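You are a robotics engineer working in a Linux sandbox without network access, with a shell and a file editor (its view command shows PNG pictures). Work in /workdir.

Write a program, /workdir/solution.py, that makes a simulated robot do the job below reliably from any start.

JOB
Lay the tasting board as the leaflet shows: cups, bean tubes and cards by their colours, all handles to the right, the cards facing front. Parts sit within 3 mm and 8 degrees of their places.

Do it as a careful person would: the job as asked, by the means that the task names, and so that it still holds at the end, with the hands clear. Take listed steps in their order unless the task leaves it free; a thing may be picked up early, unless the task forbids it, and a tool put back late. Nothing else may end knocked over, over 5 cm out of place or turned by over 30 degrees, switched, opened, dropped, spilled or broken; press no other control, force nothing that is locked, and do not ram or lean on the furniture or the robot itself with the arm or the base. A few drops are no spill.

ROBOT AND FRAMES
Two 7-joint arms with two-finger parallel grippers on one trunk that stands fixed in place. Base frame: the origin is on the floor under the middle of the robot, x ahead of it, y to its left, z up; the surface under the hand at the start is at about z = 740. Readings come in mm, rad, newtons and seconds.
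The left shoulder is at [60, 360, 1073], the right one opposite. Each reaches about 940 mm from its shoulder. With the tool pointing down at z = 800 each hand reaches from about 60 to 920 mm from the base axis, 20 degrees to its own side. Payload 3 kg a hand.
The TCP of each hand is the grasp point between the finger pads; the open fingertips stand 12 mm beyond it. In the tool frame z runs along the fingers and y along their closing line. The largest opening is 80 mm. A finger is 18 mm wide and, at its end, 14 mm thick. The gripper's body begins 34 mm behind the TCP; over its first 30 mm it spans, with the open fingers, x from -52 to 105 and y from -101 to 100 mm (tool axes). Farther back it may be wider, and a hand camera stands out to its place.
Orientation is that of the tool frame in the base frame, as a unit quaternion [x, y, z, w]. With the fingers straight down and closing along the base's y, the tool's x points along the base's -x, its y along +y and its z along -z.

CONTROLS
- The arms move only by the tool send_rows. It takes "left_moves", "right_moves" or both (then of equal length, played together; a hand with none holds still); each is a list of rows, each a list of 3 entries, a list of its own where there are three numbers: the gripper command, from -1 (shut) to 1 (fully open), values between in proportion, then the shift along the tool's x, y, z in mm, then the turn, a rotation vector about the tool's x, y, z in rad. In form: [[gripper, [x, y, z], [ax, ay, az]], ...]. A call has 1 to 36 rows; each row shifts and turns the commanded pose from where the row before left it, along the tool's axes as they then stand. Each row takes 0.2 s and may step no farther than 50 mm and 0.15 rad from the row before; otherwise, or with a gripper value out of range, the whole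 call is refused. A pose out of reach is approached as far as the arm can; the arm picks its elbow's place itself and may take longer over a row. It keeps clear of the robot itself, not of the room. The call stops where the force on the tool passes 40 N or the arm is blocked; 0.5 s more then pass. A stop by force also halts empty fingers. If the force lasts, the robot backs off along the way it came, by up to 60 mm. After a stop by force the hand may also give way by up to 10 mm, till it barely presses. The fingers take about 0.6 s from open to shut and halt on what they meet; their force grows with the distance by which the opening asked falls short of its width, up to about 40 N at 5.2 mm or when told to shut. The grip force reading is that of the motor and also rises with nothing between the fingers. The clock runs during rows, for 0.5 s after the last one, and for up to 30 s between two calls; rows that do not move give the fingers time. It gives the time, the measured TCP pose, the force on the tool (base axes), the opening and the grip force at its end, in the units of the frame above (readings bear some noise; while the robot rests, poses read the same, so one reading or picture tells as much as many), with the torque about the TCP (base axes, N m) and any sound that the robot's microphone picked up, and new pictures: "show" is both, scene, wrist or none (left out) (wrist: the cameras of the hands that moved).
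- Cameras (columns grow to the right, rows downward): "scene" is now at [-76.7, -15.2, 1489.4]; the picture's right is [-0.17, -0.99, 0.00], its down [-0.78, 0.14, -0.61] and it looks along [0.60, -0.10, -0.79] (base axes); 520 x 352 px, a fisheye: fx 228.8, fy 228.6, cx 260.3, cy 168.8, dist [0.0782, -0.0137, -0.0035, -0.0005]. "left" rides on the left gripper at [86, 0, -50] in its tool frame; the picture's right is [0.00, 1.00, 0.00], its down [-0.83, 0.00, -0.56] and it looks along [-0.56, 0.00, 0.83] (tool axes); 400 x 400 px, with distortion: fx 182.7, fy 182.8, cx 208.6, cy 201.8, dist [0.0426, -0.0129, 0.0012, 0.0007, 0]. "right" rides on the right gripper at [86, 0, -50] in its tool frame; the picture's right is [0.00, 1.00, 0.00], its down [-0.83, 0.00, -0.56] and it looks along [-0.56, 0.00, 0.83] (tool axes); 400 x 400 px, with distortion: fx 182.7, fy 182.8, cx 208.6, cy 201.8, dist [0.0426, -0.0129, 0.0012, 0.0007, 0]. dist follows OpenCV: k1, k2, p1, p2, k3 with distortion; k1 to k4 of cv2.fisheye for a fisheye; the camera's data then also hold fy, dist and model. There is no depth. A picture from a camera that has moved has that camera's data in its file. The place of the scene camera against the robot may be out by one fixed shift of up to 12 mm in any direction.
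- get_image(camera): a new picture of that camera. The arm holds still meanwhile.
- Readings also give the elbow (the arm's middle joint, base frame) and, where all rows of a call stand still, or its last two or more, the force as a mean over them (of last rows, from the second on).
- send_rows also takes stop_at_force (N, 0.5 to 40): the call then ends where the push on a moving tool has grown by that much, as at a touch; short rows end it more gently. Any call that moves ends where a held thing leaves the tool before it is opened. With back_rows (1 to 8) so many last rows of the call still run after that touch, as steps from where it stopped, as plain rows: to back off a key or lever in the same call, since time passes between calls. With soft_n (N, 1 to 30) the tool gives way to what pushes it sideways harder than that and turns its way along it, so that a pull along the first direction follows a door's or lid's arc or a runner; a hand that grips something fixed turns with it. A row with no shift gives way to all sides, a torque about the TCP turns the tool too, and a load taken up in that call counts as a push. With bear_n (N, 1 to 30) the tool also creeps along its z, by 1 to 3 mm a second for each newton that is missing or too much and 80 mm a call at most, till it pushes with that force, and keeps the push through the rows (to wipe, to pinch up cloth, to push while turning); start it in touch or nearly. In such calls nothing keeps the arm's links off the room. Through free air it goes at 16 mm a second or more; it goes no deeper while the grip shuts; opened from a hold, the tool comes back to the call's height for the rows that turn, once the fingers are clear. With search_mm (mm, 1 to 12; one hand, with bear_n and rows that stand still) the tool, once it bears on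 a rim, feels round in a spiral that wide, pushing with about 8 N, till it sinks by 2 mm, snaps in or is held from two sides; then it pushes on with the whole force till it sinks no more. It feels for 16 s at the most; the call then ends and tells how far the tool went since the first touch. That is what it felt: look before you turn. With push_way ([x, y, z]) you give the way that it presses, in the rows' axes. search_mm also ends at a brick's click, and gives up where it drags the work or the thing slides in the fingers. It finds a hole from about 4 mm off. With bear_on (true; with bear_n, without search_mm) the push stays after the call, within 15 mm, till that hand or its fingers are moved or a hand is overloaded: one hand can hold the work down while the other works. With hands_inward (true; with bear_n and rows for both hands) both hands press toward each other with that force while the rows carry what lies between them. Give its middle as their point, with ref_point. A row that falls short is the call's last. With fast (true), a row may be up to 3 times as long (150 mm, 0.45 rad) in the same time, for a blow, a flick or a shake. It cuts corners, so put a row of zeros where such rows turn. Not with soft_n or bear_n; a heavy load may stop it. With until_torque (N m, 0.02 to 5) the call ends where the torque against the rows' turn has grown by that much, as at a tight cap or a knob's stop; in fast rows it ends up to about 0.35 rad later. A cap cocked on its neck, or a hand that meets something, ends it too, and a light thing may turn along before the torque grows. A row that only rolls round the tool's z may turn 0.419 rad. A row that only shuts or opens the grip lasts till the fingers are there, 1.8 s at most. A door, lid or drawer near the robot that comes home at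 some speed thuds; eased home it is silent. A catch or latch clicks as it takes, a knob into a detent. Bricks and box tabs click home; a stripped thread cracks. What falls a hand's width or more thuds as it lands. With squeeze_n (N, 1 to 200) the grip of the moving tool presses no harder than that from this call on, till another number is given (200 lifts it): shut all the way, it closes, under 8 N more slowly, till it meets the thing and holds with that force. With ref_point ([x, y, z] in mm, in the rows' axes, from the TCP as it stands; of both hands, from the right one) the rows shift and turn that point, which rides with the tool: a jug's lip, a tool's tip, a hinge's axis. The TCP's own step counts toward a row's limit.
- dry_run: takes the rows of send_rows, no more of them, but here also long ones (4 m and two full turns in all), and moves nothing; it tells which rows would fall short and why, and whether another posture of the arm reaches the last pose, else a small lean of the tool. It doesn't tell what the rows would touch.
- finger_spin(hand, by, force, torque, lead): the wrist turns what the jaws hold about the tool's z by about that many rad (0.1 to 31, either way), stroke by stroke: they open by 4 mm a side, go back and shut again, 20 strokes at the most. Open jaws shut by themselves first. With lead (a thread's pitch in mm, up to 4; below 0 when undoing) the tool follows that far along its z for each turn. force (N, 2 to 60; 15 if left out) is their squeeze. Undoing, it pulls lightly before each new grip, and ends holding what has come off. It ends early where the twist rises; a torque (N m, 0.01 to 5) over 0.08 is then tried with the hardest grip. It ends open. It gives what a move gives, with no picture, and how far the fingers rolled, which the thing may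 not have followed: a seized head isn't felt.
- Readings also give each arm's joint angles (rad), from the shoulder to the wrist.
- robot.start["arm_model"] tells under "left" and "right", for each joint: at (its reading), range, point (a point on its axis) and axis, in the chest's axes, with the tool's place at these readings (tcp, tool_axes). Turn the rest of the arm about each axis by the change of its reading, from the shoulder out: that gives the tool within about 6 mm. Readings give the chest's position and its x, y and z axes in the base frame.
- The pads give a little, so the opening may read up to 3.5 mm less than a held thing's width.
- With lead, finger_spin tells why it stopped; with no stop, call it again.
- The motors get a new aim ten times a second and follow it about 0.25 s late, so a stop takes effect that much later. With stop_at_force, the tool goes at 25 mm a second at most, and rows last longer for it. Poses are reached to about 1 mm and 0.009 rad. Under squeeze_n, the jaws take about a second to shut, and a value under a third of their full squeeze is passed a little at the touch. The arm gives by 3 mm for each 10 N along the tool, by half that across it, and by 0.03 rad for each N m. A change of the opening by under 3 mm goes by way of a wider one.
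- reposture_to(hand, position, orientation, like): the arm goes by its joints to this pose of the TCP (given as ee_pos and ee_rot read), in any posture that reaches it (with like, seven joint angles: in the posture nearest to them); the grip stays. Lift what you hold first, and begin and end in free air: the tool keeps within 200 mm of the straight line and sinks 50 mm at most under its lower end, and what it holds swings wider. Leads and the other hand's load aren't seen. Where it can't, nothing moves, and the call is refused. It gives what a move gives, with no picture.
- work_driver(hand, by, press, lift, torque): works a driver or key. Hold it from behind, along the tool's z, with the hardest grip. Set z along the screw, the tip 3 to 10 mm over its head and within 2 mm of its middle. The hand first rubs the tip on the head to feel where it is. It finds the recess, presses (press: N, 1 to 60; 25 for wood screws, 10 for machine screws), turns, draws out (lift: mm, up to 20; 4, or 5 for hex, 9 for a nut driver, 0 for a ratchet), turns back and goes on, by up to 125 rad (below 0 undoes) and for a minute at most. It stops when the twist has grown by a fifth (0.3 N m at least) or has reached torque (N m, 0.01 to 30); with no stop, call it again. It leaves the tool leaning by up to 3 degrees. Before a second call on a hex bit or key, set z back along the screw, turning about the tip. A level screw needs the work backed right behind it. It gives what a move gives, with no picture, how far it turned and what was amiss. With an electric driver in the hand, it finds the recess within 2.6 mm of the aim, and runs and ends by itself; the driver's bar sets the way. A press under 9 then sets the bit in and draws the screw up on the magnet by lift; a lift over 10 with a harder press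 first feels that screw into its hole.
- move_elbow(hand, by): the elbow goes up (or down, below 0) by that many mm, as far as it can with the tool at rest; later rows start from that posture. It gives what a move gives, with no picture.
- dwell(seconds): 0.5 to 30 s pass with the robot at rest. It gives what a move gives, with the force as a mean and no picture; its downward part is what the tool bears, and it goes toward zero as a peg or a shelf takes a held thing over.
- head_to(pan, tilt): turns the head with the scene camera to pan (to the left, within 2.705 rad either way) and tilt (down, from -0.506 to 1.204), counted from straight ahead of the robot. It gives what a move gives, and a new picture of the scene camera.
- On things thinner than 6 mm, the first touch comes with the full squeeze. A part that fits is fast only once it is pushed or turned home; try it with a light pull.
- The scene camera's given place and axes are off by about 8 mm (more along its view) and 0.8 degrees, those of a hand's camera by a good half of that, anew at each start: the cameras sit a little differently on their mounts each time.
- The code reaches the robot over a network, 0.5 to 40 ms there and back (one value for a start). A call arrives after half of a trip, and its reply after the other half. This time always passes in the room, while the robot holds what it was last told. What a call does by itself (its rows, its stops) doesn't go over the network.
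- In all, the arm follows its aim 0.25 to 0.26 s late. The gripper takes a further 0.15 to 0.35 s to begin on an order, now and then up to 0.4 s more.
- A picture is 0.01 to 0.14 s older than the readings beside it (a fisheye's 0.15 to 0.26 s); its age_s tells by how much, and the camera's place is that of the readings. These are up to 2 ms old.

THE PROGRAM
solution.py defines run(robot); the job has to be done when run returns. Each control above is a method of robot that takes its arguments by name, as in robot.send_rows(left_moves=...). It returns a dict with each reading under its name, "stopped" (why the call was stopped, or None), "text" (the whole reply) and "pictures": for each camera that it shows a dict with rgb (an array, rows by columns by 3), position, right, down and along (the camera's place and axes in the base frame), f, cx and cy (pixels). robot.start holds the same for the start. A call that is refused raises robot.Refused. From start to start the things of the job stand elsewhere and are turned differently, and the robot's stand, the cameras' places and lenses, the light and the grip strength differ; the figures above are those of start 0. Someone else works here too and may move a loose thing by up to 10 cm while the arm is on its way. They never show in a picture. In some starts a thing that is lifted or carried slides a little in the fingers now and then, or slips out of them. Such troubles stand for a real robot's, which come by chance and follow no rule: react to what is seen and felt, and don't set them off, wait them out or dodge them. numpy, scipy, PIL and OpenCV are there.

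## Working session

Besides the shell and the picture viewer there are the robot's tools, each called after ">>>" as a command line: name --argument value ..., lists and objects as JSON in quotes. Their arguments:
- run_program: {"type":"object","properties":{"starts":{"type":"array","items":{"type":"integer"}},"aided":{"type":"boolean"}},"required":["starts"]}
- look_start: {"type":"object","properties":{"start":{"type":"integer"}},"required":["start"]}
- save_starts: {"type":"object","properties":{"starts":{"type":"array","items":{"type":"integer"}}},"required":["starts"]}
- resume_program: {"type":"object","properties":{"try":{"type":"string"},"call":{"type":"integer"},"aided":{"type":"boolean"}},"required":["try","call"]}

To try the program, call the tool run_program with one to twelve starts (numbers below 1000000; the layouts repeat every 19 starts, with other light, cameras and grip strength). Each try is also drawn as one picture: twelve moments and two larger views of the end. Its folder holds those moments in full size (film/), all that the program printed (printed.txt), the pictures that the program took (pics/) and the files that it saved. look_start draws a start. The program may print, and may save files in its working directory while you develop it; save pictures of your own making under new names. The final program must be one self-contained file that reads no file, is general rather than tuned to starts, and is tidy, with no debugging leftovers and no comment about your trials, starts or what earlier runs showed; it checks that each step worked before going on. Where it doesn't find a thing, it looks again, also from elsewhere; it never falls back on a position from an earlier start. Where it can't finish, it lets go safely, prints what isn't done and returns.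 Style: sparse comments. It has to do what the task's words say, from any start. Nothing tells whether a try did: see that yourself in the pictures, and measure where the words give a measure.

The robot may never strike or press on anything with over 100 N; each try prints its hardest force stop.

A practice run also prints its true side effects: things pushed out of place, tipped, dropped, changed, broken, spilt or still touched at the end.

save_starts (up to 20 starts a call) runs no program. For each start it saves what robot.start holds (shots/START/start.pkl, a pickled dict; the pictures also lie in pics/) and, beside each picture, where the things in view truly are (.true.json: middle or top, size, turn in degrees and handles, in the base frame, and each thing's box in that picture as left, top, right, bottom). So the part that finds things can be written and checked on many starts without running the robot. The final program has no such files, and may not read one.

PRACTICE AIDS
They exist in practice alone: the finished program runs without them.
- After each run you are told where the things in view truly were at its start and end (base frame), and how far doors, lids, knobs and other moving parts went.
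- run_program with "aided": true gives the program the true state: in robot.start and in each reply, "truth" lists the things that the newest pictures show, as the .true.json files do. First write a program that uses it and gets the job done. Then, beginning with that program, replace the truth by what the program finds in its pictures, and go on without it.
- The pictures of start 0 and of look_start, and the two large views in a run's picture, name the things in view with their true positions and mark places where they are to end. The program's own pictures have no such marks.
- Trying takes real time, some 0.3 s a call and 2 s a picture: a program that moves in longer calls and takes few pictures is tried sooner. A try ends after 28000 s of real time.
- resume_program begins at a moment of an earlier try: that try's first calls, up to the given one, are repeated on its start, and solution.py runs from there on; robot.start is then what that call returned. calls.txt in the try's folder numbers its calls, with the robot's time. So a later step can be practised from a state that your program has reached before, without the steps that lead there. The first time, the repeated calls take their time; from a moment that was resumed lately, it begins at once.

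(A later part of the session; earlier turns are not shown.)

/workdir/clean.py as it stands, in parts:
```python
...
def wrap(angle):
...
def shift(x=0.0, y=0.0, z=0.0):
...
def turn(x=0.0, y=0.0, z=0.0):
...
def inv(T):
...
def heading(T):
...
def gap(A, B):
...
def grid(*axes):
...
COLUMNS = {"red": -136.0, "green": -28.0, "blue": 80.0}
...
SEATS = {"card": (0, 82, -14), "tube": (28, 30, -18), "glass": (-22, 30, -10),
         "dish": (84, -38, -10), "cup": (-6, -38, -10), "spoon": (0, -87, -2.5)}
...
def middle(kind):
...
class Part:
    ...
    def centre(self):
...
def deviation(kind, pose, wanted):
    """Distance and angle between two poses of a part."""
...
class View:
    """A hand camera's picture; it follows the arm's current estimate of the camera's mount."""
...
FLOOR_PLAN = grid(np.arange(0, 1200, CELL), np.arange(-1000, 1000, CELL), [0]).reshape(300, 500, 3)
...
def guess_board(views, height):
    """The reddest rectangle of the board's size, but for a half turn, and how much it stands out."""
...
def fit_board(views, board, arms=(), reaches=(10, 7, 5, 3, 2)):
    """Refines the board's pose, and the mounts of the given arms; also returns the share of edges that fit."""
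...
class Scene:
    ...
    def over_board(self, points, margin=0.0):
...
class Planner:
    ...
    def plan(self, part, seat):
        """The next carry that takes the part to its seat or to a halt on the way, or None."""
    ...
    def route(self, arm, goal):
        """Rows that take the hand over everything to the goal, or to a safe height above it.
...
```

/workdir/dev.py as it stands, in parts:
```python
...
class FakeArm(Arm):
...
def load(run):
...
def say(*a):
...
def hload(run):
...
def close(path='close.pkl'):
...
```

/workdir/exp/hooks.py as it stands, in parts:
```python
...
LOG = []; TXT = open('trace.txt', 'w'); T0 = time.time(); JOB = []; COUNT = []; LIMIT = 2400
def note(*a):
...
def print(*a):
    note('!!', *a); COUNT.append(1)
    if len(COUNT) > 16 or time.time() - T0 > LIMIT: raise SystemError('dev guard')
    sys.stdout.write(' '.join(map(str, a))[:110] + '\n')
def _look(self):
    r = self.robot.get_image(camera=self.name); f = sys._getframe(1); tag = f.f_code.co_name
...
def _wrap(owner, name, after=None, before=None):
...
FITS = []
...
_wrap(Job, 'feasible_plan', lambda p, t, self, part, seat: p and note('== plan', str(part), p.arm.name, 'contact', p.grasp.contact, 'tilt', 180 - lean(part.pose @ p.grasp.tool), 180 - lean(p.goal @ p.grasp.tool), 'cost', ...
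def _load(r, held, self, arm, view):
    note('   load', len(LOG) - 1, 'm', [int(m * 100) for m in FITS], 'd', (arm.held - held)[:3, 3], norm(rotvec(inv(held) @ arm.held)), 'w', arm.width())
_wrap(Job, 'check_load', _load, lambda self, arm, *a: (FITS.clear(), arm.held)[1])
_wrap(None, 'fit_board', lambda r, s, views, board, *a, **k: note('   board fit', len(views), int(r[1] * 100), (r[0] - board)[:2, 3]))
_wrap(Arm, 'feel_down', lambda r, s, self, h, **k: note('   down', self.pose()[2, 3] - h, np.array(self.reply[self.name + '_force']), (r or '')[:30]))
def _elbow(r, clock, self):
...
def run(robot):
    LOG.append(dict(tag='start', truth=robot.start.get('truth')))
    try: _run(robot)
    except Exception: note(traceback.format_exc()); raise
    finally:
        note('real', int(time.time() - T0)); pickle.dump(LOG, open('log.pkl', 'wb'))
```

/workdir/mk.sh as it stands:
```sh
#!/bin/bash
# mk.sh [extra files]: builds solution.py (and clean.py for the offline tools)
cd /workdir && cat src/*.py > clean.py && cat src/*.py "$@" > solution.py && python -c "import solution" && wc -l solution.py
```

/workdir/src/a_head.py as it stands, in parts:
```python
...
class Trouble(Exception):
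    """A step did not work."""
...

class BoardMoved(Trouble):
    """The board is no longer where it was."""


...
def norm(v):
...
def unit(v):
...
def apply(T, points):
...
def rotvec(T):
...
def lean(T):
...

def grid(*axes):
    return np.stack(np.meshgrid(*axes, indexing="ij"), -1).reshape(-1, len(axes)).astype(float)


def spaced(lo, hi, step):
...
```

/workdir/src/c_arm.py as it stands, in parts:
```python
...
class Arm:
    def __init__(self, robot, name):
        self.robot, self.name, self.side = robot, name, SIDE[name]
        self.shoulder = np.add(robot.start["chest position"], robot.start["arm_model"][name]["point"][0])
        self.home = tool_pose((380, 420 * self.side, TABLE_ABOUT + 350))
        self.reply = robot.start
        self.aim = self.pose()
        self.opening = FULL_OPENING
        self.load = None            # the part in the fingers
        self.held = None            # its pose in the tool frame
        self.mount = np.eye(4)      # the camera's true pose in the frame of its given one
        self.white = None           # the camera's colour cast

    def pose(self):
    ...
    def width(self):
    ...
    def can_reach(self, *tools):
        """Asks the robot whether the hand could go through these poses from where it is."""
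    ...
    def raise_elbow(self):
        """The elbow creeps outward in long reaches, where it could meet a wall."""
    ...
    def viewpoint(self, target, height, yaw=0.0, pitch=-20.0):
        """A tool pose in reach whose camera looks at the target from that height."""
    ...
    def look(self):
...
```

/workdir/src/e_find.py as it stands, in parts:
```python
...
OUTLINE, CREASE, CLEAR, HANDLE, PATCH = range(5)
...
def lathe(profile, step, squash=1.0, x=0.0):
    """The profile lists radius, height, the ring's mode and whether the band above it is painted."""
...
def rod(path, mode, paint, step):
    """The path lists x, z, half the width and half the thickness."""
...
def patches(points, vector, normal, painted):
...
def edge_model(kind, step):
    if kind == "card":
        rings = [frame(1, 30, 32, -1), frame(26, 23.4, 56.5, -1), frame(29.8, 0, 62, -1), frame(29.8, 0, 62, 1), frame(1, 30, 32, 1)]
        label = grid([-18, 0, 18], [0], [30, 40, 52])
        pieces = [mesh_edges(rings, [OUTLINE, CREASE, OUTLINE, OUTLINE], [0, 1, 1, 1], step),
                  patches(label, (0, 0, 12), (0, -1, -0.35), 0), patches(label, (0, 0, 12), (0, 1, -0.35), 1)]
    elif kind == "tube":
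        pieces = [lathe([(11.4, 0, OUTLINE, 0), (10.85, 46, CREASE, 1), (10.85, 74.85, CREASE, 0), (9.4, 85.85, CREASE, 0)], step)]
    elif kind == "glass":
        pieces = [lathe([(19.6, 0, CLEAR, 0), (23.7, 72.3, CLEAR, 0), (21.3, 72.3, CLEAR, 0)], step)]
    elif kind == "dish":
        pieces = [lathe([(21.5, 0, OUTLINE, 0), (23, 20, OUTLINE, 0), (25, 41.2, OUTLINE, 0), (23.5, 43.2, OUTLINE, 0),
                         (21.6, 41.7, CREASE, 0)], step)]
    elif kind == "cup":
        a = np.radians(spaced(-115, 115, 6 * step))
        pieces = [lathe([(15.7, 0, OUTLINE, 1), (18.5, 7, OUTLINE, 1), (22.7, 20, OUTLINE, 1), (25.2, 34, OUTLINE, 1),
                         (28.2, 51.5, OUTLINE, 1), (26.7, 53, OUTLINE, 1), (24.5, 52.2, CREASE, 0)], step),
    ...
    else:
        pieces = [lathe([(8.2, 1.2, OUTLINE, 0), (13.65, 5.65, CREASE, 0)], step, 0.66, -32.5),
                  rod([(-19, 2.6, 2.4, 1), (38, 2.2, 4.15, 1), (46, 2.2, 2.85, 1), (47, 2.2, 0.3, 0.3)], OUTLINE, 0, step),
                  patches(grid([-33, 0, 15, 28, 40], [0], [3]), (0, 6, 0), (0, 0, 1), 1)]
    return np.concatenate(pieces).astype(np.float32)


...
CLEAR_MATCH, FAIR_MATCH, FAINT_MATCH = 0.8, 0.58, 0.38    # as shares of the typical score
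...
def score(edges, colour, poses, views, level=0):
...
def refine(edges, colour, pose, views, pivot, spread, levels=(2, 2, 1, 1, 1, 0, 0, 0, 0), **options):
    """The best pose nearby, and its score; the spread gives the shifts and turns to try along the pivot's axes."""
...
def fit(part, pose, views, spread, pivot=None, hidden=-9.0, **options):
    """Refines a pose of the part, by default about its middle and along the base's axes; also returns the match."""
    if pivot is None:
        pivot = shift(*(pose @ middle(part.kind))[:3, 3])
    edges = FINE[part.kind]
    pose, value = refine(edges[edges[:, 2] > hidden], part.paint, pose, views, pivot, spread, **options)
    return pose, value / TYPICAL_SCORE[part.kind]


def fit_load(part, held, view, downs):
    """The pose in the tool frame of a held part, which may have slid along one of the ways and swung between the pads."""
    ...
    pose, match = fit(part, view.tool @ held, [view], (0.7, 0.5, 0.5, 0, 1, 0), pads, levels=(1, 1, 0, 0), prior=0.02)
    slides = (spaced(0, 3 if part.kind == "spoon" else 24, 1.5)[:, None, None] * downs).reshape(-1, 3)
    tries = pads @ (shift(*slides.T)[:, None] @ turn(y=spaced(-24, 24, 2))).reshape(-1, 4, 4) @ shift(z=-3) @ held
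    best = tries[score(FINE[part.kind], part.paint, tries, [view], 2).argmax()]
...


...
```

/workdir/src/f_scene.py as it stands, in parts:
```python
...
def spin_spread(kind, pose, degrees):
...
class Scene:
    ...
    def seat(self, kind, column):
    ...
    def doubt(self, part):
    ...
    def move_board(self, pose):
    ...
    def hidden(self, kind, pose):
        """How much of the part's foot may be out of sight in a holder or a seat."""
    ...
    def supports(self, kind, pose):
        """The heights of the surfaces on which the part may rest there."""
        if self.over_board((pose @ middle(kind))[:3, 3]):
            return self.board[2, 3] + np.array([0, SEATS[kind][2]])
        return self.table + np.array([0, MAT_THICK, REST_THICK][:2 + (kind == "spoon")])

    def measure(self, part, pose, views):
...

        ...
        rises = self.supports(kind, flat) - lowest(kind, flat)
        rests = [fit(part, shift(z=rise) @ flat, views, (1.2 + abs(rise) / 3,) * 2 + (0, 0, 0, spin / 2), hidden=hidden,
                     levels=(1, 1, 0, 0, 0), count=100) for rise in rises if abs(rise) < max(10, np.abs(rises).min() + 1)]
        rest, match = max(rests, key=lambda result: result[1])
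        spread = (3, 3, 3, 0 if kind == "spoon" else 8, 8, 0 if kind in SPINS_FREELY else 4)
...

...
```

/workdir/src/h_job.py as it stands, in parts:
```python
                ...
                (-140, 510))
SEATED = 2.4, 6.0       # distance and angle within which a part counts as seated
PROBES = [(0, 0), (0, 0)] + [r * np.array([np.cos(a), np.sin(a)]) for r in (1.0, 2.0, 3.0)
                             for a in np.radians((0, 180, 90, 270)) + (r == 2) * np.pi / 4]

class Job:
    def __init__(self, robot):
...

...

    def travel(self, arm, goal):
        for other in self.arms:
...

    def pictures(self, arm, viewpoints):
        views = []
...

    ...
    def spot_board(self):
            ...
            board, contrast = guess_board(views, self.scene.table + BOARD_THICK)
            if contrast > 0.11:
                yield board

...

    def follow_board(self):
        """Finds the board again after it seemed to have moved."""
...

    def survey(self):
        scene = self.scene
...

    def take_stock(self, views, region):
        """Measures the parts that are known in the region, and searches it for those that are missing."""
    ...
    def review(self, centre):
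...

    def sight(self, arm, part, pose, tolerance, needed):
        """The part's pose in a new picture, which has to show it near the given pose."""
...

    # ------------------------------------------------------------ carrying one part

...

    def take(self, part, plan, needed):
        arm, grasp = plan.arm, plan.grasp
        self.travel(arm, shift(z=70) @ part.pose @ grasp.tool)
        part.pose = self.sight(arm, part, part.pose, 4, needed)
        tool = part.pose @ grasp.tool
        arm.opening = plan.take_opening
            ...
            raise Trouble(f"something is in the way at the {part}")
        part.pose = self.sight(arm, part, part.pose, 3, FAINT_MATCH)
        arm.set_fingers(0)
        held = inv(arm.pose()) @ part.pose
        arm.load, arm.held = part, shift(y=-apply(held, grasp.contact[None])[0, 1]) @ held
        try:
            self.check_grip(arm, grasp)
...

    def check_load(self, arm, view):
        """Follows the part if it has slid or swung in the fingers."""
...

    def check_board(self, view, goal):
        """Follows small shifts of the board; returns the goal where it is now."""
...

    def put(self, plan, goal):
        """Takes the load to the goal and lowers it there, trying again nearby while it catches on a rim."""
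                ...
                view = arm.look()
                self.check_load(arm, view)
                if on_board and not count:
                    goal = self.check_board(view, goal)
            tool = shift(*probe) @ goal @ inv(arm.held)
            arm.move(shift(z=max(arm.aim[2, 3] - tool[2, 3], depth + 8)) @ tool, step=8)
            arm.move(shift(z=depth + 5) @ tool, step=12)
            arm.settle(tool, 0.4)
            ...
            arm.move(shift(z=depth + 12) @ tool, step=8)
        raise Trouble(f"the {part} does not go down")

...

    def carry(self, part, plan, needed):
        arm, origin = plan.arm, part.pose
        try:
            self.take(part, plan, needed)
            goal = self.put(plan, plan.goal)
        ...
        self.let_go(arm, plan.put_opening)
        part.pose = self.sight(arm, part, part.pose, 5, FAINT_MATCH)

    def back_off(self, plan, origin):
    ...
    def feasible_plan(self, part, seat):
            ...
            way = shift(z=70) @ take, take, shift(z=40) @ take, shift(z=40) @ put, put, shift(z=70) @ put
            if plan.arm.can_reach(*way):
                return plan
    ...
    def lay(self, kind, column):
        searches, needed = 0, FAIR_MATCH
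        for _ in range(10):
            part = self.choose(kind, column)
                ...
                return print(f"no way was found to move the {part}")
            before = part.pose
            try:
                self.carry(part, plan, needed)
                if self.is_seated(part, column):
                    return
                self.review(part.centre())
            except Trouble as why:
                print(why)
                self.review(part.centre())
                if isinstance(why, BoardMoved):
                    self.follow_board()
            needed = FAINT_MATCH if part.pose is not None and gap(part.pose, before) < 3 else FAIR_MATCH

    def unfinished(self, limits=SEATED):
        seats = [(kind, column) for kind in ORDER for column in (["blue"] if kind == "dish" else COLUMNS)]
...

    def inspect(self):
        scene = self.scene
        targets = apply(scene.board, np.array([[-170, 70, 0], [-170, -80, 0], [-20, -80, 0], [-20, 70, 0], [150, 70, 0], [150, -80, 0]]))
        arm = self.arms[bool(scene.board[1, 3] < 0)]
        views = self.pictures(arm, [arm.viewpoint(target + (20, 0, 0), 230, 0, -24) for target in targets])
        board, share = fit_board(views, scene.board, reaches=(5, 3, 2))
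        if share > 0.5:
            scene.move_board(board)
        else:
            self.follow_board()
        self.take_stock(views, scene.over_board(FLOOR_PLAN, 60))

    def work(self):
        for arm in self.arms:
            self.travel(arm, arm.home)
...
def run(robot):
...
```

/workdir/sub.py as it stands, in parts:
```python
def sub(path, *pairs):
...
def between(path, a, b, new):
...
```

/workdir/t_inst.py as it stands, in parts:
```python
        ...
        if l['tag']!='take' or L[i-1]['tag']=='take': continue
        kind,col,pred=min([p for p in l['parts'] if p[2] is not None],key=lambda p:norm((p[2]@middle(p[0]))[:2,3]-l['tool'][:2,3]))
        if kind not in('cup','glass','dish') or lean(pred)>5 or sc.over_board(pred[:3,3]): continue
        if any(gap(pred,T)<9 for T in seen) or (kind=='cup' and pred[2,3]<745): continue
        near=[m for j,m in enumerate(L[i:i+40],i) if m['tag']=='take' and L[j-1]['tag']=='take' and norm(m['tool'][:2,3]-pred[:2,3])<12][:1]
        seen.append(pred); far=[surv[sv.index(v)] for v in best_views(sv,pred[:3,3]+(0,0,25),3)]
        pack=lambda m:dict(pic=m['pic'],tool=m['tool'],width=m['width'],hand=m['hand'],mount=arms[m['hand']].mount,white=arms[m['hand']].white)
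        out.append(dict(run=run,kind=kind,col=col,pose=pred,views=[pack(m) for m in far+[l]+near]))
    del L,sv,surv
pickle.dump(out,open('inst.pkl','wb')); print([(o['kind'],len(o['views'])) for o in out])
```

View /workdir/v/m.png

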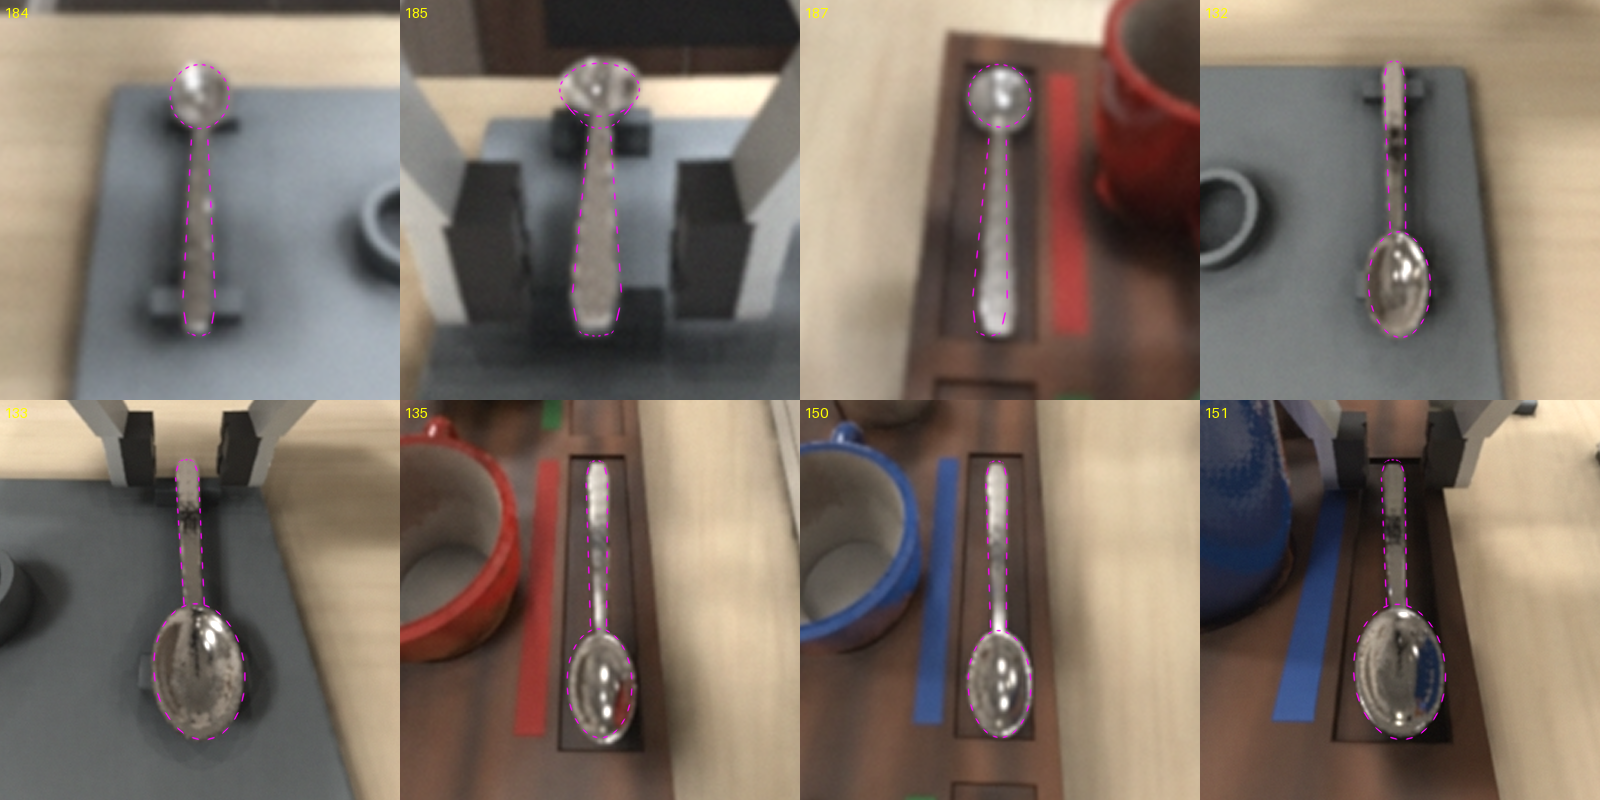

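```bash
cd /workdir && export OMP_NUM_THREADS=1; grep -h "^board" runs/01[47]*/trace.txt; sed -e "s/if kind not in('cup','glass','dish') or/if kind!='spoon' or/" -e "s/-l\['tool'\]\[:2,3\]))$/-l['tool'][:2,3])-25*(p[0]=='spoon'))/" -e "s/pred\[:2,3\])<12/pred[:2,3])<45/" -e "s/inst.pkl/inst_s.pkl/" -e "s/(0,0,25),3)/(0,0,3),4)/" -e "s/pose=pred,/pose=pred,true=min([q.pose for q in truth_parts(l['truth']) if q.kind==kind],key=lambda T:gap(T,pred)),/" t_inst.py > t_inst2.py; python t_inst2.py 017_start0 017_start15; cat > t_o2.py <<'E'
from dev import *
I=pickle.load(open('inst_s.pkl','rb'))
for o in I:
    vs=[]
    for c in o['views']:
        a=FakeArm(c['hand']); a.mount=c['mount']; a.white=c['white']; a.l=c; vs.append(View(c['pic'],a))
    o['views']=vs
def model(p,step=4):
    return np.concatenate([lathe([(p[0], p[1], OUTLINE, 0), (p[2], p[3], CREASE, 0)], step, p[4]/p[2], p[5]),
                  rod([(-19, p[6], p[7], 1), (38, p[8], p[9], 1), (p[10]-1, p[8], 2.85, 1), (p[10], p[8], 0.3, 0.3)], OUTLINE, 0, step),
                  patches(grid([-33, 0, 15, 28, 40], [0], [3]), (0, 6, 0), (0, 0, 1), 1)]).astype(np.float32)
p=np.array([8.2,1.2,13.65,5.65,9.0,-32.5,2.6,2.4,2.2,4.15,47])
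def table(E):
    return np.array([[[score(E,'pale',o['pose'][None],vs,k)[0] for k in(0,1)] for vs in(o['views'][:4],o['views'][4:5],o['views'][-1:])] for o in I])
def repose(E):
    for o in I: o['pose']=refine(E,'pale',o['pose'],o['views'],shift(*o['pose'][:3,3]),(.5,.5,0,0,0,.5),(1,0,0),count=60)[0]
def rep(n):
    t=table(model(p)); say(n,np.round(p,2).tolist(),(t.mean(0)*100).astype(int),(t.min(0)*100).astype(int),np.array([(o['pose']-o['true'])[:3,3] for o in I]))
    say('single',np.array([[(refine(model(p),'pale',o['pose'],[v],shift(*o['pose'][:3,3]),(3,3,0,0,0,2),prior=.02)[0]-o['true'])[0,3] for v in o['views'][4:]] for o in I]))
repose(model(p)); rep('old')
for d in(0.6,0.6,0.3,0.3,0.15):
    repose(model(p)); best=table(model(p)).mean()
    for k in range(len(p)):
        for s in(-d,d):
            q=p.copy(); q[k]+=s; v=table(model(q)).mean()
            if v>best: best,p=v,q; break
rep('new')
E
python t_o2.py
```

```text
board [592.0, -51.5, 763.8] -89.3
board [591.3, 111.7, 764.0] -92.5
board [592.0, -51.4, 763.6] -89.1
board [623.5, -89.9, 763.5] 99.1
board [591.3, 111.6, 764.1] -92.6
board [658.5, -38.8, 763.4] -86.3
[('spoon', 6), ('spoon', 6), ('spoon', 6), ('spoon', 6), ('spoon', 6)]
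old [8.2, 1.2, 13.65, 5.65, 9.0, -32.5, 2.6, 2.4, 2.2, 4.15, 47.0] [[22, 20], [21, 17], [27, 29]] [[16, 16], [15, 12], [13, 17]] [[0.4, 0.5, -0.7], [0.1, 0.6, -0.7], [0.8, -0.0, -0.7], [0.7, 0.5, -0.7], [0.8, 0.2, -0.7]]
single [[0.3, -2.0], [0.5, -0.6], [0.9, 0.9], [0.8, 1.1], [1.0, 0.9]]
new [6.25, 1.65, 13.5, 6.1, 9.15, -32.5, 3.65, 2.25, 2.8, 4.3, 47.45] [[22, 21], [20, 16], [36, 35]] [[17, 17], [14, 12], [26, 30]] [[0.4, 0.5, -0.7], [0.1, 0.6, -0.7], [0.7, 0.0, -0.7], [0.5, 0.4, -0.7], [0.7, 0.1, -0.7]]
single [[0.3, -0.8], [0.8, 0.5], [0.7, 0.7], [0.5, 0.7], [0.5, 0.7]]
```

```bash
cd /workdir && export OMP_NUM_THREADS=1; cat > t_q.py <<'E'
from dev import *
C=close(); rng=np.random.default_rng(0); A=[]; last=-9
for c in C:
    if c['stage']!='load': continue
    if c['i']==last+1: last=c['i']; continue
    last=c['i']; v=c['view']; b=c['board']; sc=Scene(); sc.board=b
    if not sc.over_board(c['pred'][:3,3]): continue
    f,s=fit_board([v],b,reaches=(6,4,2)); row=[s,gap(f@inv(b)@c['pred'],c['pred'])]
    for d in(4,8,15,40,90):
        a=rng.uniform(0,6.3); w=shift(d*np.cos(a),d*np.sin(a))@b@turn(z=rng.normal(0,d/15)); f,s=fit_board([v],w,reaches=(6,4,2)); row+=[s,gap(f@inv(w)@c['pred'],c['pred']),gap(f@inv(b)@c['pred'],c['pred'])]
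    A.append(row)
A=np.array(A); say(np.sort(A[:,0]*100).astype(int)[:10],A[:,1].max())
for k,d in enumerate((4,8,15,40,90)):
    s,g,e=A[:,2+3*k:5+3*k].T; bad=(e>2)&(g<5); say(d,'recovered',(e<2).sum(),'of',len(e),'undetected by gap, shares',np.sort(s[bad]*100).astype(int)[::-1][:14])
E
python t_q.py
```

```text
[30, 47, 48, 53, 56, 56, 56, 57, 57, 59] 1.1
4 recovered 49 of 54 undetected by gap, shares [61, 60, 27, 20, 14]
8 recovered 19 of 54 undetected by gap, shares [58, 57, 55, 52, 51, 46, 43, 43, 41, 41, 40, 33, 25, 23]
15 recovered 1 of 54 undetected by gap, shares [56, 55, 50, 49, 49, 44, 42, 42, 40, 40, 31, 28, 24, 24]
40 recovered 0 of 54 undetected by gap, shares [40, 36, 30, 30, 19, 16, 15, 14, 13, 13, 13, 13, 10, 10]
90 recovered 0 of 54 undetected by gap, shares [17, 14, 11, 10, 8, 8, 7, 7, 7, 6, 5, 4, 4, 4]
```

```bash
cd /workdir && export OMP_NUM_THREADS=1; cat > t_q.py <<'E'
from dev import *
for run,a in(('017_start0',178),('017_start15',144),('017_start15',157)):
    L,arms,sc=hload(run); V=[L[i]['view'] for i in range(a,a+6)]; b=sc.board; out=[]
    for dx,dy,dz in((0,0,0),(6,0,0),(12,0,0),(-20,0,0),(30,0,0),(-50,0,0),(108,0,0),(0,8,0),(0,-15,2),(10,10,3)):
        r=[]
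        for reaches in((5,3,2),(10,7,5,3,2)):
            f,s=fit_board(V,b@shift(dx,dy)@turn(z=dz),reaches=reaches); r.append(f"{gap(f,b):.0f}/{s*100:.0f}")
        out.append(f"{dx},{dy}:"+'|'.join(r))
    t=time.time(); g,c=guess_board(V,b[2,3]); say(run,*out,'guess',gap(g,b),wrap(heading(g)-heading(b)),c*100,time.time()-t)
E
python t_q.py
```

```text
017_start0 0,0:0/71|0/71 6,0:0/71|0/71 12,0:8/51|0/71 -20,0:16/46|16/46 30,0:30/44|19/49 -50,0:52/39|60/39 108,0:108/36|108/36 0,8:6/23|0/71 0,-15:13/12|0/71 10,10:12/11|0/71 guess 4.6 179.1 14.1 1.5
017_start15 0,0:0/71|0/71 6,0:0/71|0/71 12,0:15/48|0/71 -20,0:15/46|15/47 30,0:30/45|34/44 -50,0:52/35|50/37 108,0:108/47|108/47 0,8:6/23|0/71 0,-15:11/25|0/71 10,10:7/19|0/71 guess 2.1 -0.1 11.6 1.5
017_start15 0,0:0/71|0/71 6,0:0/71|0/71 12,0:14/49|0/71 -20,0:15/46|15/46 30,0:30/45|35/44 -50,0:50/37|50/37 108,0:108/47|108/47 0,8:11/17|0/71 0,-15:11/25|0/71 10,10:7/19|0/71 guess 2.1 -0.1 11.6 1.2
```

```bash
cd /workdir && export OMP_NUM_THREADS=1; python - <<'E'
from sub import *
sub('src/a_head.py','''class BoardMoved(Trouble):
    """The board is no longer where it was."""''','''class SeatMissed(Trouble):
    """The board may no longer be where it was."""''',
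'''def grid(*axes):''','''def blend(A, B, share):
    step = inv(A) @ B
    return A @ shift(*share * step[:3, 3]) @ turn(*share * rotvec(step))


def grid(*axes):''')
sub('src/e_find.py',
'''[lathe([(8.2, 1.2, OUTLINE, 0), (13.65, 5.65, CREASE, 0)], step, 0.66, -32.5),
                  rod([(-19, 2.6, 2.4, 1), (38, 2.2, 4.15, 1), (46, 2.2, 2.85, 1), (47, 2.2, 0.3, 0.3)], OUTLINE, 0, step),''',
'''[lathe([(6.5, 1.6, OUTLINE, 0), (13.5, 6.05, CREASE, 0)], step, 0.675, -32.2),
                  rod([(-19, 3.5, 2.3, 1), (38, 2.7, 4.3, 1), (46.6, 2.7, 2.85, 1), (47.6, 2.7, 0.3, 0.3)], OUTLINE, 0, step),''',
'''by default about its middle and along the base's axes; also''','''by default about its middle and along level axes; also''',
'''        pivot = shift(*(pose @ middle(part.kind))[:3, 3])
''','''        pivot = shift(*(pose @ middle(part.kind))[:3, 3]) @ turn(z=heading(pose))
''')
sub('src/f_scene.py',
'''        if self.over_board((pose @ middle(kind))[:3, 3]):
            return self.board[2, 3] + np.array([0, SEATS[kind][2]])
''','''        if any(norm((pose - self.seat(kind, column))[:2, 3]) < 4 and lean(pose) < 30 for column in COLUMNS):
            return self.board[2, 3] + np.array([SEATS[kind][2]])
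        if self.over_board((pose @ middle(kind))[:3, 3]):
            return self.board[2, 3] + np.array([0, SEATS[kind][2]])
''',
'''        rests = [fit(part, shift(z=rise) @ flat, views, (1.2 + abs(rise) / 3,) * 2 + (0, 0, 0, spin / 2), hidden=hidden,
                     levels=(1, 1, 0, 0, 0), count=100) for rise in rises if abs(rise) < max(10, np.abs(rises).min() + 1)]
''','''        play = 3 * (kind == "card" and lean(flat) < 30)
        rests = [fit(part, shift(z=rise) @ flat, views, (1.2 + abs(rise) / 3,) * 2 + (0, play, 0, spin / 2), hidden=hidden,
                     levels=(2, 1, 1, 0, 0, 0), count=100) for rise in rises if abs(rise) < max(10, np.abs(rises).min() + 1)]
''')
sub('src/c_arm.py','''        self.mount = np.eye(4) ''','''        self.gravity = None         # the way down in the tool frame when it was taken
        self.mount = np.eye(4) ''')
p='src/h_job.py'
between(p,'PROBES = ','class Job','''PROBES = [(0, 0), (0, 0), (0, 1), (0, -1), (1.2, 0), (-1.2, 0), (1.2, 1.5), (-1.2, -1.5), (1.2, -1.5), (-1.2, 1.5),
          (0, 2.5), (0, -2.5), (2.8, 0), (-2.8, 0)]


''')
between(p,'    def travel(','    def pictures(','''    def make_room(self, arm):
        for other in self.arms:
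            if other is not arm and gap(other.aim, other.home) > 30:
                self.travel(other, other.home)

    def travel(self, arm, goal):
        if goal is not arm.home:
            self.make_room(arm)
        arm.raise_elbow()
        arm.run(self.planner.route(arm, goal))

''')
sub(p,'if contrast > 0.11:','if contrast > 0.095:')
between(p,'    def follow_board(','    def survey(','''    def inspect(self):
        """Measures the board and what is on it anew."""
        scene = self.scene
        for rough in itertools.chain([scene.board], self.spot_board()):
            arm = self.arms[bool(rough[1, 3] < 0)]
            views = self.pictures(arm, [arm.viewpoint(target + (20, 0, 0), 230, 0, -24) for target in apply(rough, BOARD_VIEWS)])
            guess = guess_board(views, rough[2, 3])[0]
            board, share = max((fit_board(views, T) for T in (rough, guess, guess @ turn(z=180))), key=lambda result: result[1])
            if share > 0.55 or share > 0.35 and gap(board, guess) < 8:
                scene.move_board(board)
                return self.take_stock(views, scene.over_board(FLOOR_PLAN, 60))
        raise Trouble("the board was lost from sight")

''')
sub(p,'''SEATED = ''','''BOARD_VIEWS = np.array([[-170, 70, 0], [-170, -80, 0], [-20, -80, 0], [-20, 70, 0], [150, 70, 0], [150, -80, 0]])
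SEATED = ''')
between(p,'    def sight(','    # ------------------------------------------------------------ carrying','''    def sight(self, arm, part, needed, tolerance):
        """Checks in a new picture that the part is where it is thought to be, and trims its pose."""
        spread = (3, 3, 0, 0, 0, spin_spread(part.kind, part.pose, 2))
        seen, match = fit(part, part.pose, [arm.look()], spread, hidden=self.scene.hidden(part.kind, part.pose), prior=0.02)
        distance, angle = deviation(part.kind, seen, part.pose)
        if match < needed or match > FAIR_MATCH and (distance > tolerance or angle > 2.5 * tolerance):
            raise Trouble(f"the {part} may not be where it should be")
        part.pose = blend(part.pose, seen, np.clip((match - 0.5) / 1.1, 0, 0.8))

''')
sub(p,'''    def take(self, part, plan, needed):
        arm, grasp = plan.arm, plan.grasp
''','''    def take(self, part, plan, trust):
        """The trust grows each time that several views have confirmed a pose that a single one put in doubt."""
        arm, grasp = plan.arm, plan.grasp
''',
'''        part.pose = self.sight(arm, part, part.pose, 4, needed)
''','''        self.sight(arm, part, FAIR_MATCH / trust, 3 * trust)
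''',
'''        part.pose = self.sight(arm, part, part.pose, 3, FAINT_MATCH)
''','''        self.sight(arm, part, 0.7 * FAINT_MATCH / trust ** 2, 3.5 * trust)
''',
'''        arm.load, arm.held = part, shift(y=-apply(held, grasp.contact[None])[0, 1]) @ held
''','''        arm.load, arm.held, arm.gravity = part, shift(y=-apply(held, grasp.contact[None])[0, 1]) @ held, -tool[2, :3]
''')
between(p,'    def check_load(','    def put(','''    def follow_seat(self, view, goal):
        """The goal on the board as this picture shows it."""
        board, share = fit_board([view], self.scene.board, reaches=(6, 4, 2))
        seen = board @ inv(self.scene.board) @ goal
        if share < 0.2 or gap(seen, goal) > 3:
            raise SeatMissed(f"the board may not be where the {view.arm.name} hand expects it")
        return blend(goal, seen, 0.7) if share > 0.45 else goal

''')
sub(p,'''                self.check_load(arm, view)
                if on_board and not count:
                    goal = self.check_board(view, goal)
            tool = shift(*probe) @ goal @ inv(arm.held)
''','''                arm.held = fit_load(part, arm.held, view, unit(np.linspace(arm.gravity, -view.tool[2, :3], 3)))
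                if on_board and not count:
                    goal = self.follow_seat(view, goal)
            tool = shift(*turn(z=heading(goal))[:2, :2] @ probe) @ goal @ inv(arm.held)
''',
'''shift(z=depth + 5) @ tool, step=12''','''shift(z=depth + 3.5) @ tool, step=12''',
'''        raise Trouble(f"the {part} does not go down")''','''        raise SeatMissed(f"the {part} does not go down")''',
'''    def carry(self, part, plan, needed):''','''    def carry(self, part, plan, trust):''',
'''self.take(part, plan, needed)''','''self.take(part, plan, trust)''',
'''        part.pose = self.sight(arm, part, part.pose, 5, FAINT_MATCH)
''','''        self.sight(arm, part, FAIR_MATCH, SEATED[0])
''',
'''            if plan.arm.can_reach(*way):''','''            self.make_room(plan.arm)
            if plan.arm.can_reach(*way):''',
'''        searches, needed = 0, FAIR_MATCH
''','''        searches, trust = 0, 1.0
''')
between(p,'''            before = part.pose
''','    def unfinished(','''            before = part.pose
            try:
                self.carry(part, plan, trust)
            except Trouble as why:
                print(why)
                self.review(part.centre())
                if isinstance(why, SeatMissed):
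                    self.inspect()
            trust = 1.6 * trust if part.pose is not None and gap(part.pose, before) < 2.5 else 1.0

''')
s=open(p).read(); i=s.rindex('    def inspect(self):'); j=s.index('    def work(self)'); open(p,'w').write(s[:i]+s[j:])
sub('src/e_find.py','''    slides = (spaced(0, 3 if part.kind == "spoon" else 24, 1.5)[:, None, None] * downs).reshape(-1, 3)
''','''    slides = np.unique(np.outer(spaced(0, 3 if part.kind == "spoon" else 24, 1.5), downs).reshape(-1, 3).round(), axis=0)
''')
sub('exp/hooks.py','''def _load(r, held, self, arm, view):
    note('   load', len(LOG) - 1, 'm', [int(m * 100) for m in FITS], 'd', (arm.held - held)[:3, 3], norm(rotvec(inv(held) @ arm.held)), 'w', arm.width())
_wrap(Job, 'check_load', _load, lambda self, arm, *a: (FITS.clear(), arm.held)[1])
''','''def _load(r, _, part, held, view, downs):
    note('   load', len(LOG) - 1, 'm', [int(m * 100) for m in FITS], 'd', (r - held)[:3, 3], norm(rotvec(inv(held) @ r)), 'w', view.width)
_wrap(None, 'fit_load', _load, lambda *a: FITS.clear())
''',
'''note('   down', self.pose()[2, 3] - h, np.array(self.reply[self.name + '_force']), (r or '')[:30]))''',
'''note('   down', self.pose()[2, 3] - h, (self.pose() - sys._getframe(2).f_locals.get('tool', self.pose()))[:2, 3], 'stop' if r else ''))''',
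"len(COUNT) > 16","len(COUNT) > 20",
"    sys.stdout.write(' '.join(map(str, a))[:110] + '\\n')","    if len(COUNT) < 4 or str(a[0])[:3] in ('The', 'Not', 'Gav'): sys.stdout.write(' '.join(map(str, a))[:110] + '\\n')",
"    except Exception: note(traceback.format_exc()); raise","    except SystemError: sys.stdout.write('dev guard')\n    except Exception: note(traceback.format_exc()); raise")
E
./mk.sh exp/hooks.py; grep -n "BoardMoved\|follow_board\|needed" src/*.py; (python t_f2.py 013_start6 013_start8 013_start12 > o1.txt 2>&1 & python t_f2.py 013_start9 013_start15 013_start17 > o2.txt 2>&1; wait); cat o1.txt o2.txt
```

```text
1623 solution.py
src/h_job.py:137:    def sight(self, arm, part, needed, tolerance):
src/h_job.py:142:        if match < needed or match > FAIR_MATCH and (distance > tolerance or angle > 2.5 * tolerance):
start6 card 113 127 74 tube 90 105 92 cup 93(2,0) 85 84 dish 110 glass 89,85,75[54s] spoon 119,106,76 95s
start8 card 102 126 85 tube 93 108 94 cup 101 101 93 dish 138 glass 116,92,66[57s] spoon 107,84,56n(16,2,0),53n(18,-0,0) 93s
start12 card 103 128 89 tube 94 106 106 cup 99 101 97 dish 94x glass 85,47x,46x[53s] spoon 101,101,78,47n(17,-4,0) 87s
start9 card 130 130 104 tube 95 111 99 cup 101 112 98 dish 98 glass 113,95[59s] spoon 127,120,88,41x 97s
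start15 card 108 127 81n(2,-0,3) tube 94 109 101 cup 98 109 92 dish 89 glass 85,78,71,44x,42x[63s] spoon 117,85,45n(11,2,0) 101s
start17 card 121 132 83 tube 92 111 102 cup 94 [31s] 99 dish 104 glass 92,91,78[53s] spoon 109,84,75 110s
```

```bash
cd /workdir && export OMP_NUM_THREADS=1; cat t_f2.py; mkdir -p prev && sed '/======== development hooks/,$d' runs/017_start0/solution.py > prev/clean.py && cp dev.py t_f.py t_f2.py lm.py prev/ && ln -sfn ../runs prev/runs && cd prev && (python t_f2.py 013_start12 013_start17 > ../o1.txt 2>&1 & python t_f2.py 013_start9 013_start15 > ../o2.txt 2>&1; wait); cat ../o1.txt ../o2.txt
```

```text
from t_s import *
for run in sys.argv[1:]:
  for name,sc,views,parts,c in sets(run):
    t0=time.time(); txt=[]
    if c is None:
      for key in dict.fromkeys((p.kind,p.colour) for p in sc.parts):
        group=[p for p in sc.parts if (p.kind,p.colour)==key]; kind=key[0]; true=[q for q in parts if (q.kind,q.colour)==key]; t=time.time()
        out=sc.search(group[0],views,sc.open,len(group)); w=[]
        for T,s in out:
            p=Part(*key,T); q=min(true,key=lambda q:norm(q.centre()-p.centre()),default=None)
            d=norm(q.centre()-p.centre()) if q else 99; dy=0 if kind in SPINS_FREELY else wrap(heading(T)-heading(q.pose))
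            good=d<5 and abs(dy)<10 and abs(lean(T)-q.tilt)<3
            w.append(f"{s*100:.0f}"+(''+(f"({d:.0f},{dy:.0f})" if d>2.4 or abs(dy)>3 else '') if good else f'n({d:.0f},{dy:.0f},{lean(T):.0f})' if d<30 else 'x'))
        for p,(T,s) in zip(group,out): p.pose=T
        txt.append((kind+' ')*(key[1] in(None,'red'))+','.join(w)+(f'[{time.time()-t:.0f}s]' if time.time()-t>8 else ''))
      print(run[4:],' '.join(txt),f'{time.time()-t0:.0f}s',flush=True)
    else:
      for q in parts:
        if norm(q.centre()[:2]-c[:2])<190 and len(best_views(views,q.centre(),3))==3 and q.tilt<20:
            T,s=sc.measure(q,shift(1,-1,1)@q.pose,views); p=Part(q.kind,pose=T); d=norm(q.centre()-p.centre()); dy=0 if q.kind in SPINS_FREELY else wrap(heading(T)-heading(q.pose))
            txt.append(f"{q.kind[:2]}{s*100:.0f}"+(f"({d:.0f},{dy:.0f},{lean(T):.0f}/{q.tilt})" if d>2 or abs(dy)>3 or abs(lean(T)-q.tilt)>3 else ''))
      print(name[10:],*txt,flush=True)
start12 card 103 128 89 tube 94 106 106 cup 97 102 98 dish 92x glass 86,44x[34s] spoon 99,97,79,48n(17,-2,0),42n(16,-5,0) 68s
start17 card 120 132 83 tube 92 111 102 cup 93 [14s] 99 dish 98 glass 110,102,68[34s] spoon 104,85,64 71s
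start9 card 130 130 104 tube 95 111 99 cup 99 109 97 dish 92 glass 129,119[36s] spoon 119,113,81,41x 68s
start15 card 108 126 74 tube 94 109 101 cup 96 105 90 dish 101 glass 84,66,63,42x,38x[34s] spoon 113,85,44n(11,2,0) 67s
```

>>> run_program --starts '[12,9,17,22]' --aided true

```text
start 12: the program ran to its end; ended at 897 s after 551 calls; force stops 0; side effects: none; picture: runs/018_start12/film.png
truly, at the start (base frame, mm): tasting board middle [513.0, 4.0, 752.0], turned -84.0 degrees; red origin card middle [528.0, -272.0, 779.0], turned -87.0 degrees; red bean tube middle [642.0, -345.0, 791.0], turned -87.0 degrees; small water glass middle [788.0, 359.0, 762.0], turned -83.0 degrees; red tasting cup middle [610.0, 394.0, 774.0], turned -70.0 degrees; tasting spoon middle [422.0, -416.0, 759.0], turned 3.0 degrees; green origin card middle [648.0, -266.0, 779.0], turned -87.0 degrees; green bean tube middle [432.0, -356.0, 791.0], turned -87.0 degrees; small water glass middle [470.0, 581.0, 776.0], turned -165.0 degrees; green tasting cup middle [421.0, 393.0, 774.0], turned -105.0 degrees; tasting spoon middle [540.0, -410.0, 759.0], turned 3.0 degrees; blue origin card middle [408.0, -278.0, 779.0], turned -87.0 degrees; blue bean tube middle [537.0, -351.0, 791.0], turned -87.0 degrees; small water glass middle [610.0, 286.0, 784.0], turned -74.0 degrees; blue tasting cup middle [520.0, 395.0, 774.0], turned -55.0 degrees; tasting spoon middle [658.0, -404.0, 759.0], turned 3.0 degrees
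truly, at the end (base frame, mm): tasting board middle [513.0, 4.0, 752.0], turned -84.0 degrees; red origin card middle [581.0, 147.0, 781.0], turned -85.0 degrees; red bean tube middle [531.0, 114.0, 789.0], turned -36.0 degrees; small water glass middle [548.0, -51.0, 790.0], turned -58.0 degrees; red tasting cup middle [462.0, 133.0, 780.0], turned -84.0 degrees; tasting spoon middle [413.0, 131.0, 764.0], turned -84.0 degrees; green origin card middle [591.0, 39.0, 781.0], turned -84.0 degrees; green bean tube middle [542.0, 6.0, 789.0], turned -51.0 degrees; small water glass middle [538.0, 57.0, 790.0], turned 141.0 degrees; green tasting cup middle [472.0, 25.0, 780.0], turned -85.0 degrees; tasting spoon middle [424.0, 24.0, 764.0], turned -84.0 degrees; blue origin card middle [602.0, -68.0, 781.0], turned -85.0 degrees; blue bean tube middle [554.0, -100.0, 789.0], turned -66.0 degrees; small water glass middle [527.0, 164.0, 790.0], turned -98.0 degrees; blue tasting cup middle [483.0, -83.0, 780.0], turned -84.0 degrees; tasting spoon middle [435.0, -84.0, 764.0], turned -84.0 degrees
the glass may not be where it should be
The board is laid.

start 9: the program ran to its end; ended at 1312 s after 942 calls; force stops 0; side effects: none; picture: runs/018_start9/film.png
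truly, at the start (base frame, mm): tasting board middle [481.0, -7.0, 752.0], turned -90.0 degrees; red origin card middle [490.0, -266.0, 779.0], turned -90.0 degrees; red bean tube middle [600.0, -345.0, 791.0], turned -90.0 degrees; small water glass middle [309.0, 294.0, 784.0], turned 57.0 degrees; red tasting cup middle [534.0, 402.0, 774.0], turned -70.0 degrees; tasting spoon middle [377.0, -404.0, 759.0], turned 0.0 degrees; green origin card middle [610.0, -266.0, 779.0], turned -90.0 degrees; green bean tube middle [390.0, -345.0, 791.0], turned -90.0 degrees; small water glass middle [318.0, 146.0, 776.0], turned -6.0 degrees; green tasting cup middle [345.0, 403.0, 774.0], turned -105.0 degrees; tasting spoon middle [495.0, -404.0, 759.0], turned 0.0 degrees; blue origin card middle [370.0, -266.0, 779.0], turned -90.0 degrees; blue bean tube middle [495.0, -345.0, 791.0], turned -90.0 degrees; small water glass middle [694.0, 282.0, 776.0], turned -170.0 degrees; blue tasting cup middle [444.0, 403.0, 774.0], turned -55.0 degrees; tasting spoon middle [613.0, -404.0, 759.0], turned 0.0 degrees
truly, at the end (base frame, mm): tasting board middle [481.0, -7.0, 752.0], turned -90.0 degrees; red origin card middle [563.0, 130.0, 781.0], turned -90.0 degrees; red bean tube middle [510.0, 102.0, 789.0], turned -45.0 degrees; small water glass middle [511.0, -66.0, 790.0], turned 11.0 degrees; red tasting cup middle [442.0, 126.0, 780.0], turned -90.0 degrees; tasting spoon middle [394.0, 127.0, 764.0], turned -89.0 degrees; green origin card middle [563.0, 22.0, 781.0], turned -89.0 degrees; green bean tube middle [511.0, -6.0, 789.0], turned -75.0 degrees; small water glass middle [510.0, 151.0, 790.0], turned 9.0 degrees; green tasting cup middle [442.0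, 18.0, 780.0], turned -90.0 degrees; tasting spoon middle [393.0, 21.0, 764.0], turned -90.0 degrees; blue origin card middle [562.0, -87.0, 781.0], turned -90.0 degrees; blue bean tube middle [511.0, -114.0, 789.0], turned -63.0 degrees; small water glass middle [510.0, 44.0, 790.0], turned 160.0 degrees; blue tasting cup middle [442.0, -90.0, 780.0], turned -90.0 degrees; tasting spoon middle [393.0, -88.0, 764.0], turned -90.0 degrees
the green card may not be where it should be
the blue card may not be where it should be
the right hand holds nothing
The board is laid.

start 17: the program ran to its end; ended at 763 s after 511 calls; force stops 0; side effects: none; picture: runs/018_start17/film.png
truly, at the start (base frame, mm): tasting board middle [616.0, -28.0, 752.0], turned -86.0 degrees; red origin card middle [587.0, -325.0, 779.0], turned -87.0 degrees; red bean tube middle [720.0, -414.0, 791.0], turned -71.0 degrees; small water glass middle [419.0, 156.0, 776.0], turned -84.0 degrees; red tasting cup middle [662.0, 370.0, 774.0], turned -66.0 degrees; tasting spoon middle [481.0, -468.0, 759.0], turned 3.0 degrees; green origin card middle [706.0, -318.0, 779.0], turned -87.0 degrees; green bean tube middle [491.0, -409.0, 791.0], turned -87.0 degrees; small water glass middle [560.0, 275.0, 784.0], turned -47.0 degrees; green tasting cup middle [456.0, 356.0, 774.0], turned -100.0 degrees; tasting spoon middle [599.0, -462.0, 759.0], turned 3.0 degrees; blue origin card middle [467.0, -331.0, 779.0], turned -87.0 degrees; blue bean tube middle [596.0, -403.0, 791.0], turned -87.0 degrees; small water glass middle [444.0, 81.0, 776.0], turned 72.0 degrees; blue tasting cup middle [554.0, 366.0, 774.0], turned -50.0 degrees; tasting spoon middle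 [717.0, -456.0, 759.0], turned 3.0 degrees
truly, at the end (base frame, mm): tasting board middle [616.0, -28.0, 752.0], turned -86.0 degrees; red origin card middle [688.0, 113.0, 781.0], turned -86.0 degrees; red bean tube middle [638.0, 82.0, 789.0], turned -22.0 degrees; small water glass middle [649.0, -84.0, 790.0], turned -94.0 degrees; red tasting cup middle [569.0, 102.0, 780.0], turned -86.0 degrees; tasting spoon middle [526.0, -7.0, 764.0], turned -85.0 degrees; green origin card middle [695.0, 5.0, 781.0], turned -86.0 degrees; green bean tube middle [646.0, -26.0, 789.0], turned -53.0 degrees; small water glass middle [635.0, 132.0, 790.0], turned -58.0 degrees; green tasting cup middle [576.0, -6.0, 780.0], turned -86.0 degrees; tasting spoon middle [519.0, 100.0, 764.0], turned -86.0 degrees; blue origin card middle [702.0, -102.0, 781.0], turned -86.0 degrees; blue bean tube middle [653.0, -134.0, 789.0], turned -68.0 degrees; small water glass middle [641.0, 24.0, 790.0], turned 76.0 degrees; blue tasting cup middle [584.0, -113.0, 780.0], turned -86.0 degrees; tasting spoon middle [535.0, -114.0, 764.0], turned -86.0 degrees
the red card may not be where it should be
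The board is laid.

start 22: the program ran to its end; ended at 714 s after 473 calls; force stops 0; side effects: none; picture: runs/018_start22/film.png
truly, at the start (base frame, mm): tasting board middle [591.0, 111.0, 752.0], turned -92.0 degrees; red origin card middle [576.0, -171.0, 779.0], turned -87.0 degrees; red bean tube middle [690.0, -243.0, 791.0], turned -87.0 degrees; small water glass middle [429.0, 253.0, 776.0], turned 164.0 degrees; red tasting cup middle [661.0, 494.0, 774.0], turned -69.0 degrees; tasting spoon middle [471.0, -315.0, 759.0], turned 3.0 degrees; green origin card middle [695.0, -164.0, 779.0], turned -87.0 degrees; green bean tube middle [480.0, -256.0, 791.0], turned -87.0 degrees; small water glass middle [695.0, 376.0, 784.0], turned 64.0 degrees; green tasting cup middle [472.0, 489.0, 774.0], turned -104.0 degrees; tasting spoon middle [589.0, -308.0, 759.0], turned 3.0 degrees; blue origin card middle [456.0, -178.0, 779.0], turned -87.0 degrees; blue bean tube middle [585.0, -249.0, 791.0], turned -87.0 degrees; small water glass middle [438.0, 382.0, 784.0], turned 109.0 degrees; blue tasting cup middle [572.0, 492.0, 774.0], turned -54.0 degrees; tasting spoon middle [707.0, -301.0, 759.0], turned 3.0 degrees
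truly, at the end (base frame, mm): tasting board middle [591.0, 111.0, 752.0], turned -92.0 degrees; red origin card middle [679.0, 244.0, 781.0], turned -92.0 degrees; red bean tube middle [626.0, 218.0, 789.0], turned -59.0 degrees; small water glass middle [624.0, 159.0, 790.0], turned 162.0 degrees; red tasting cup middle [559.0, 245.0, 780.0], turned -92.0 degrees; tasting spoon middle [505.0, 143.0, 764.0], turned -92.0 degrees; green origin card middle [674.0, 135.0, 781.0], turned -93.0 degrees; green bean tube middle [622.0, 110.0, 789.0], turned -59.0 degrees; small water glass middle [627.0, 267.0, 790.0], turned 47.0 degrees; green tasting cup middle [554.0, 138.0, 780.0], turned -93.0 degrees; tasting spoon middle [511.0, 249.0, 764.0], turned -92.0 degrees; blue origin card middle [670.0, 27.0, 781.0], turned -92.0 degrees; blue bean tube middle [617.0, 2.0, 789.0], turned -59.0 degrees; small water glass middle [619.0, 52.0, 790.0], turned 77.0 degrees; blue tasting cup middle [550.0, 30.0, 780.0], turned -92.0 degrees; tasting spoon middle [501.0, 33.0, 764.0], turned -93.0 degrees
The board is laid.
```

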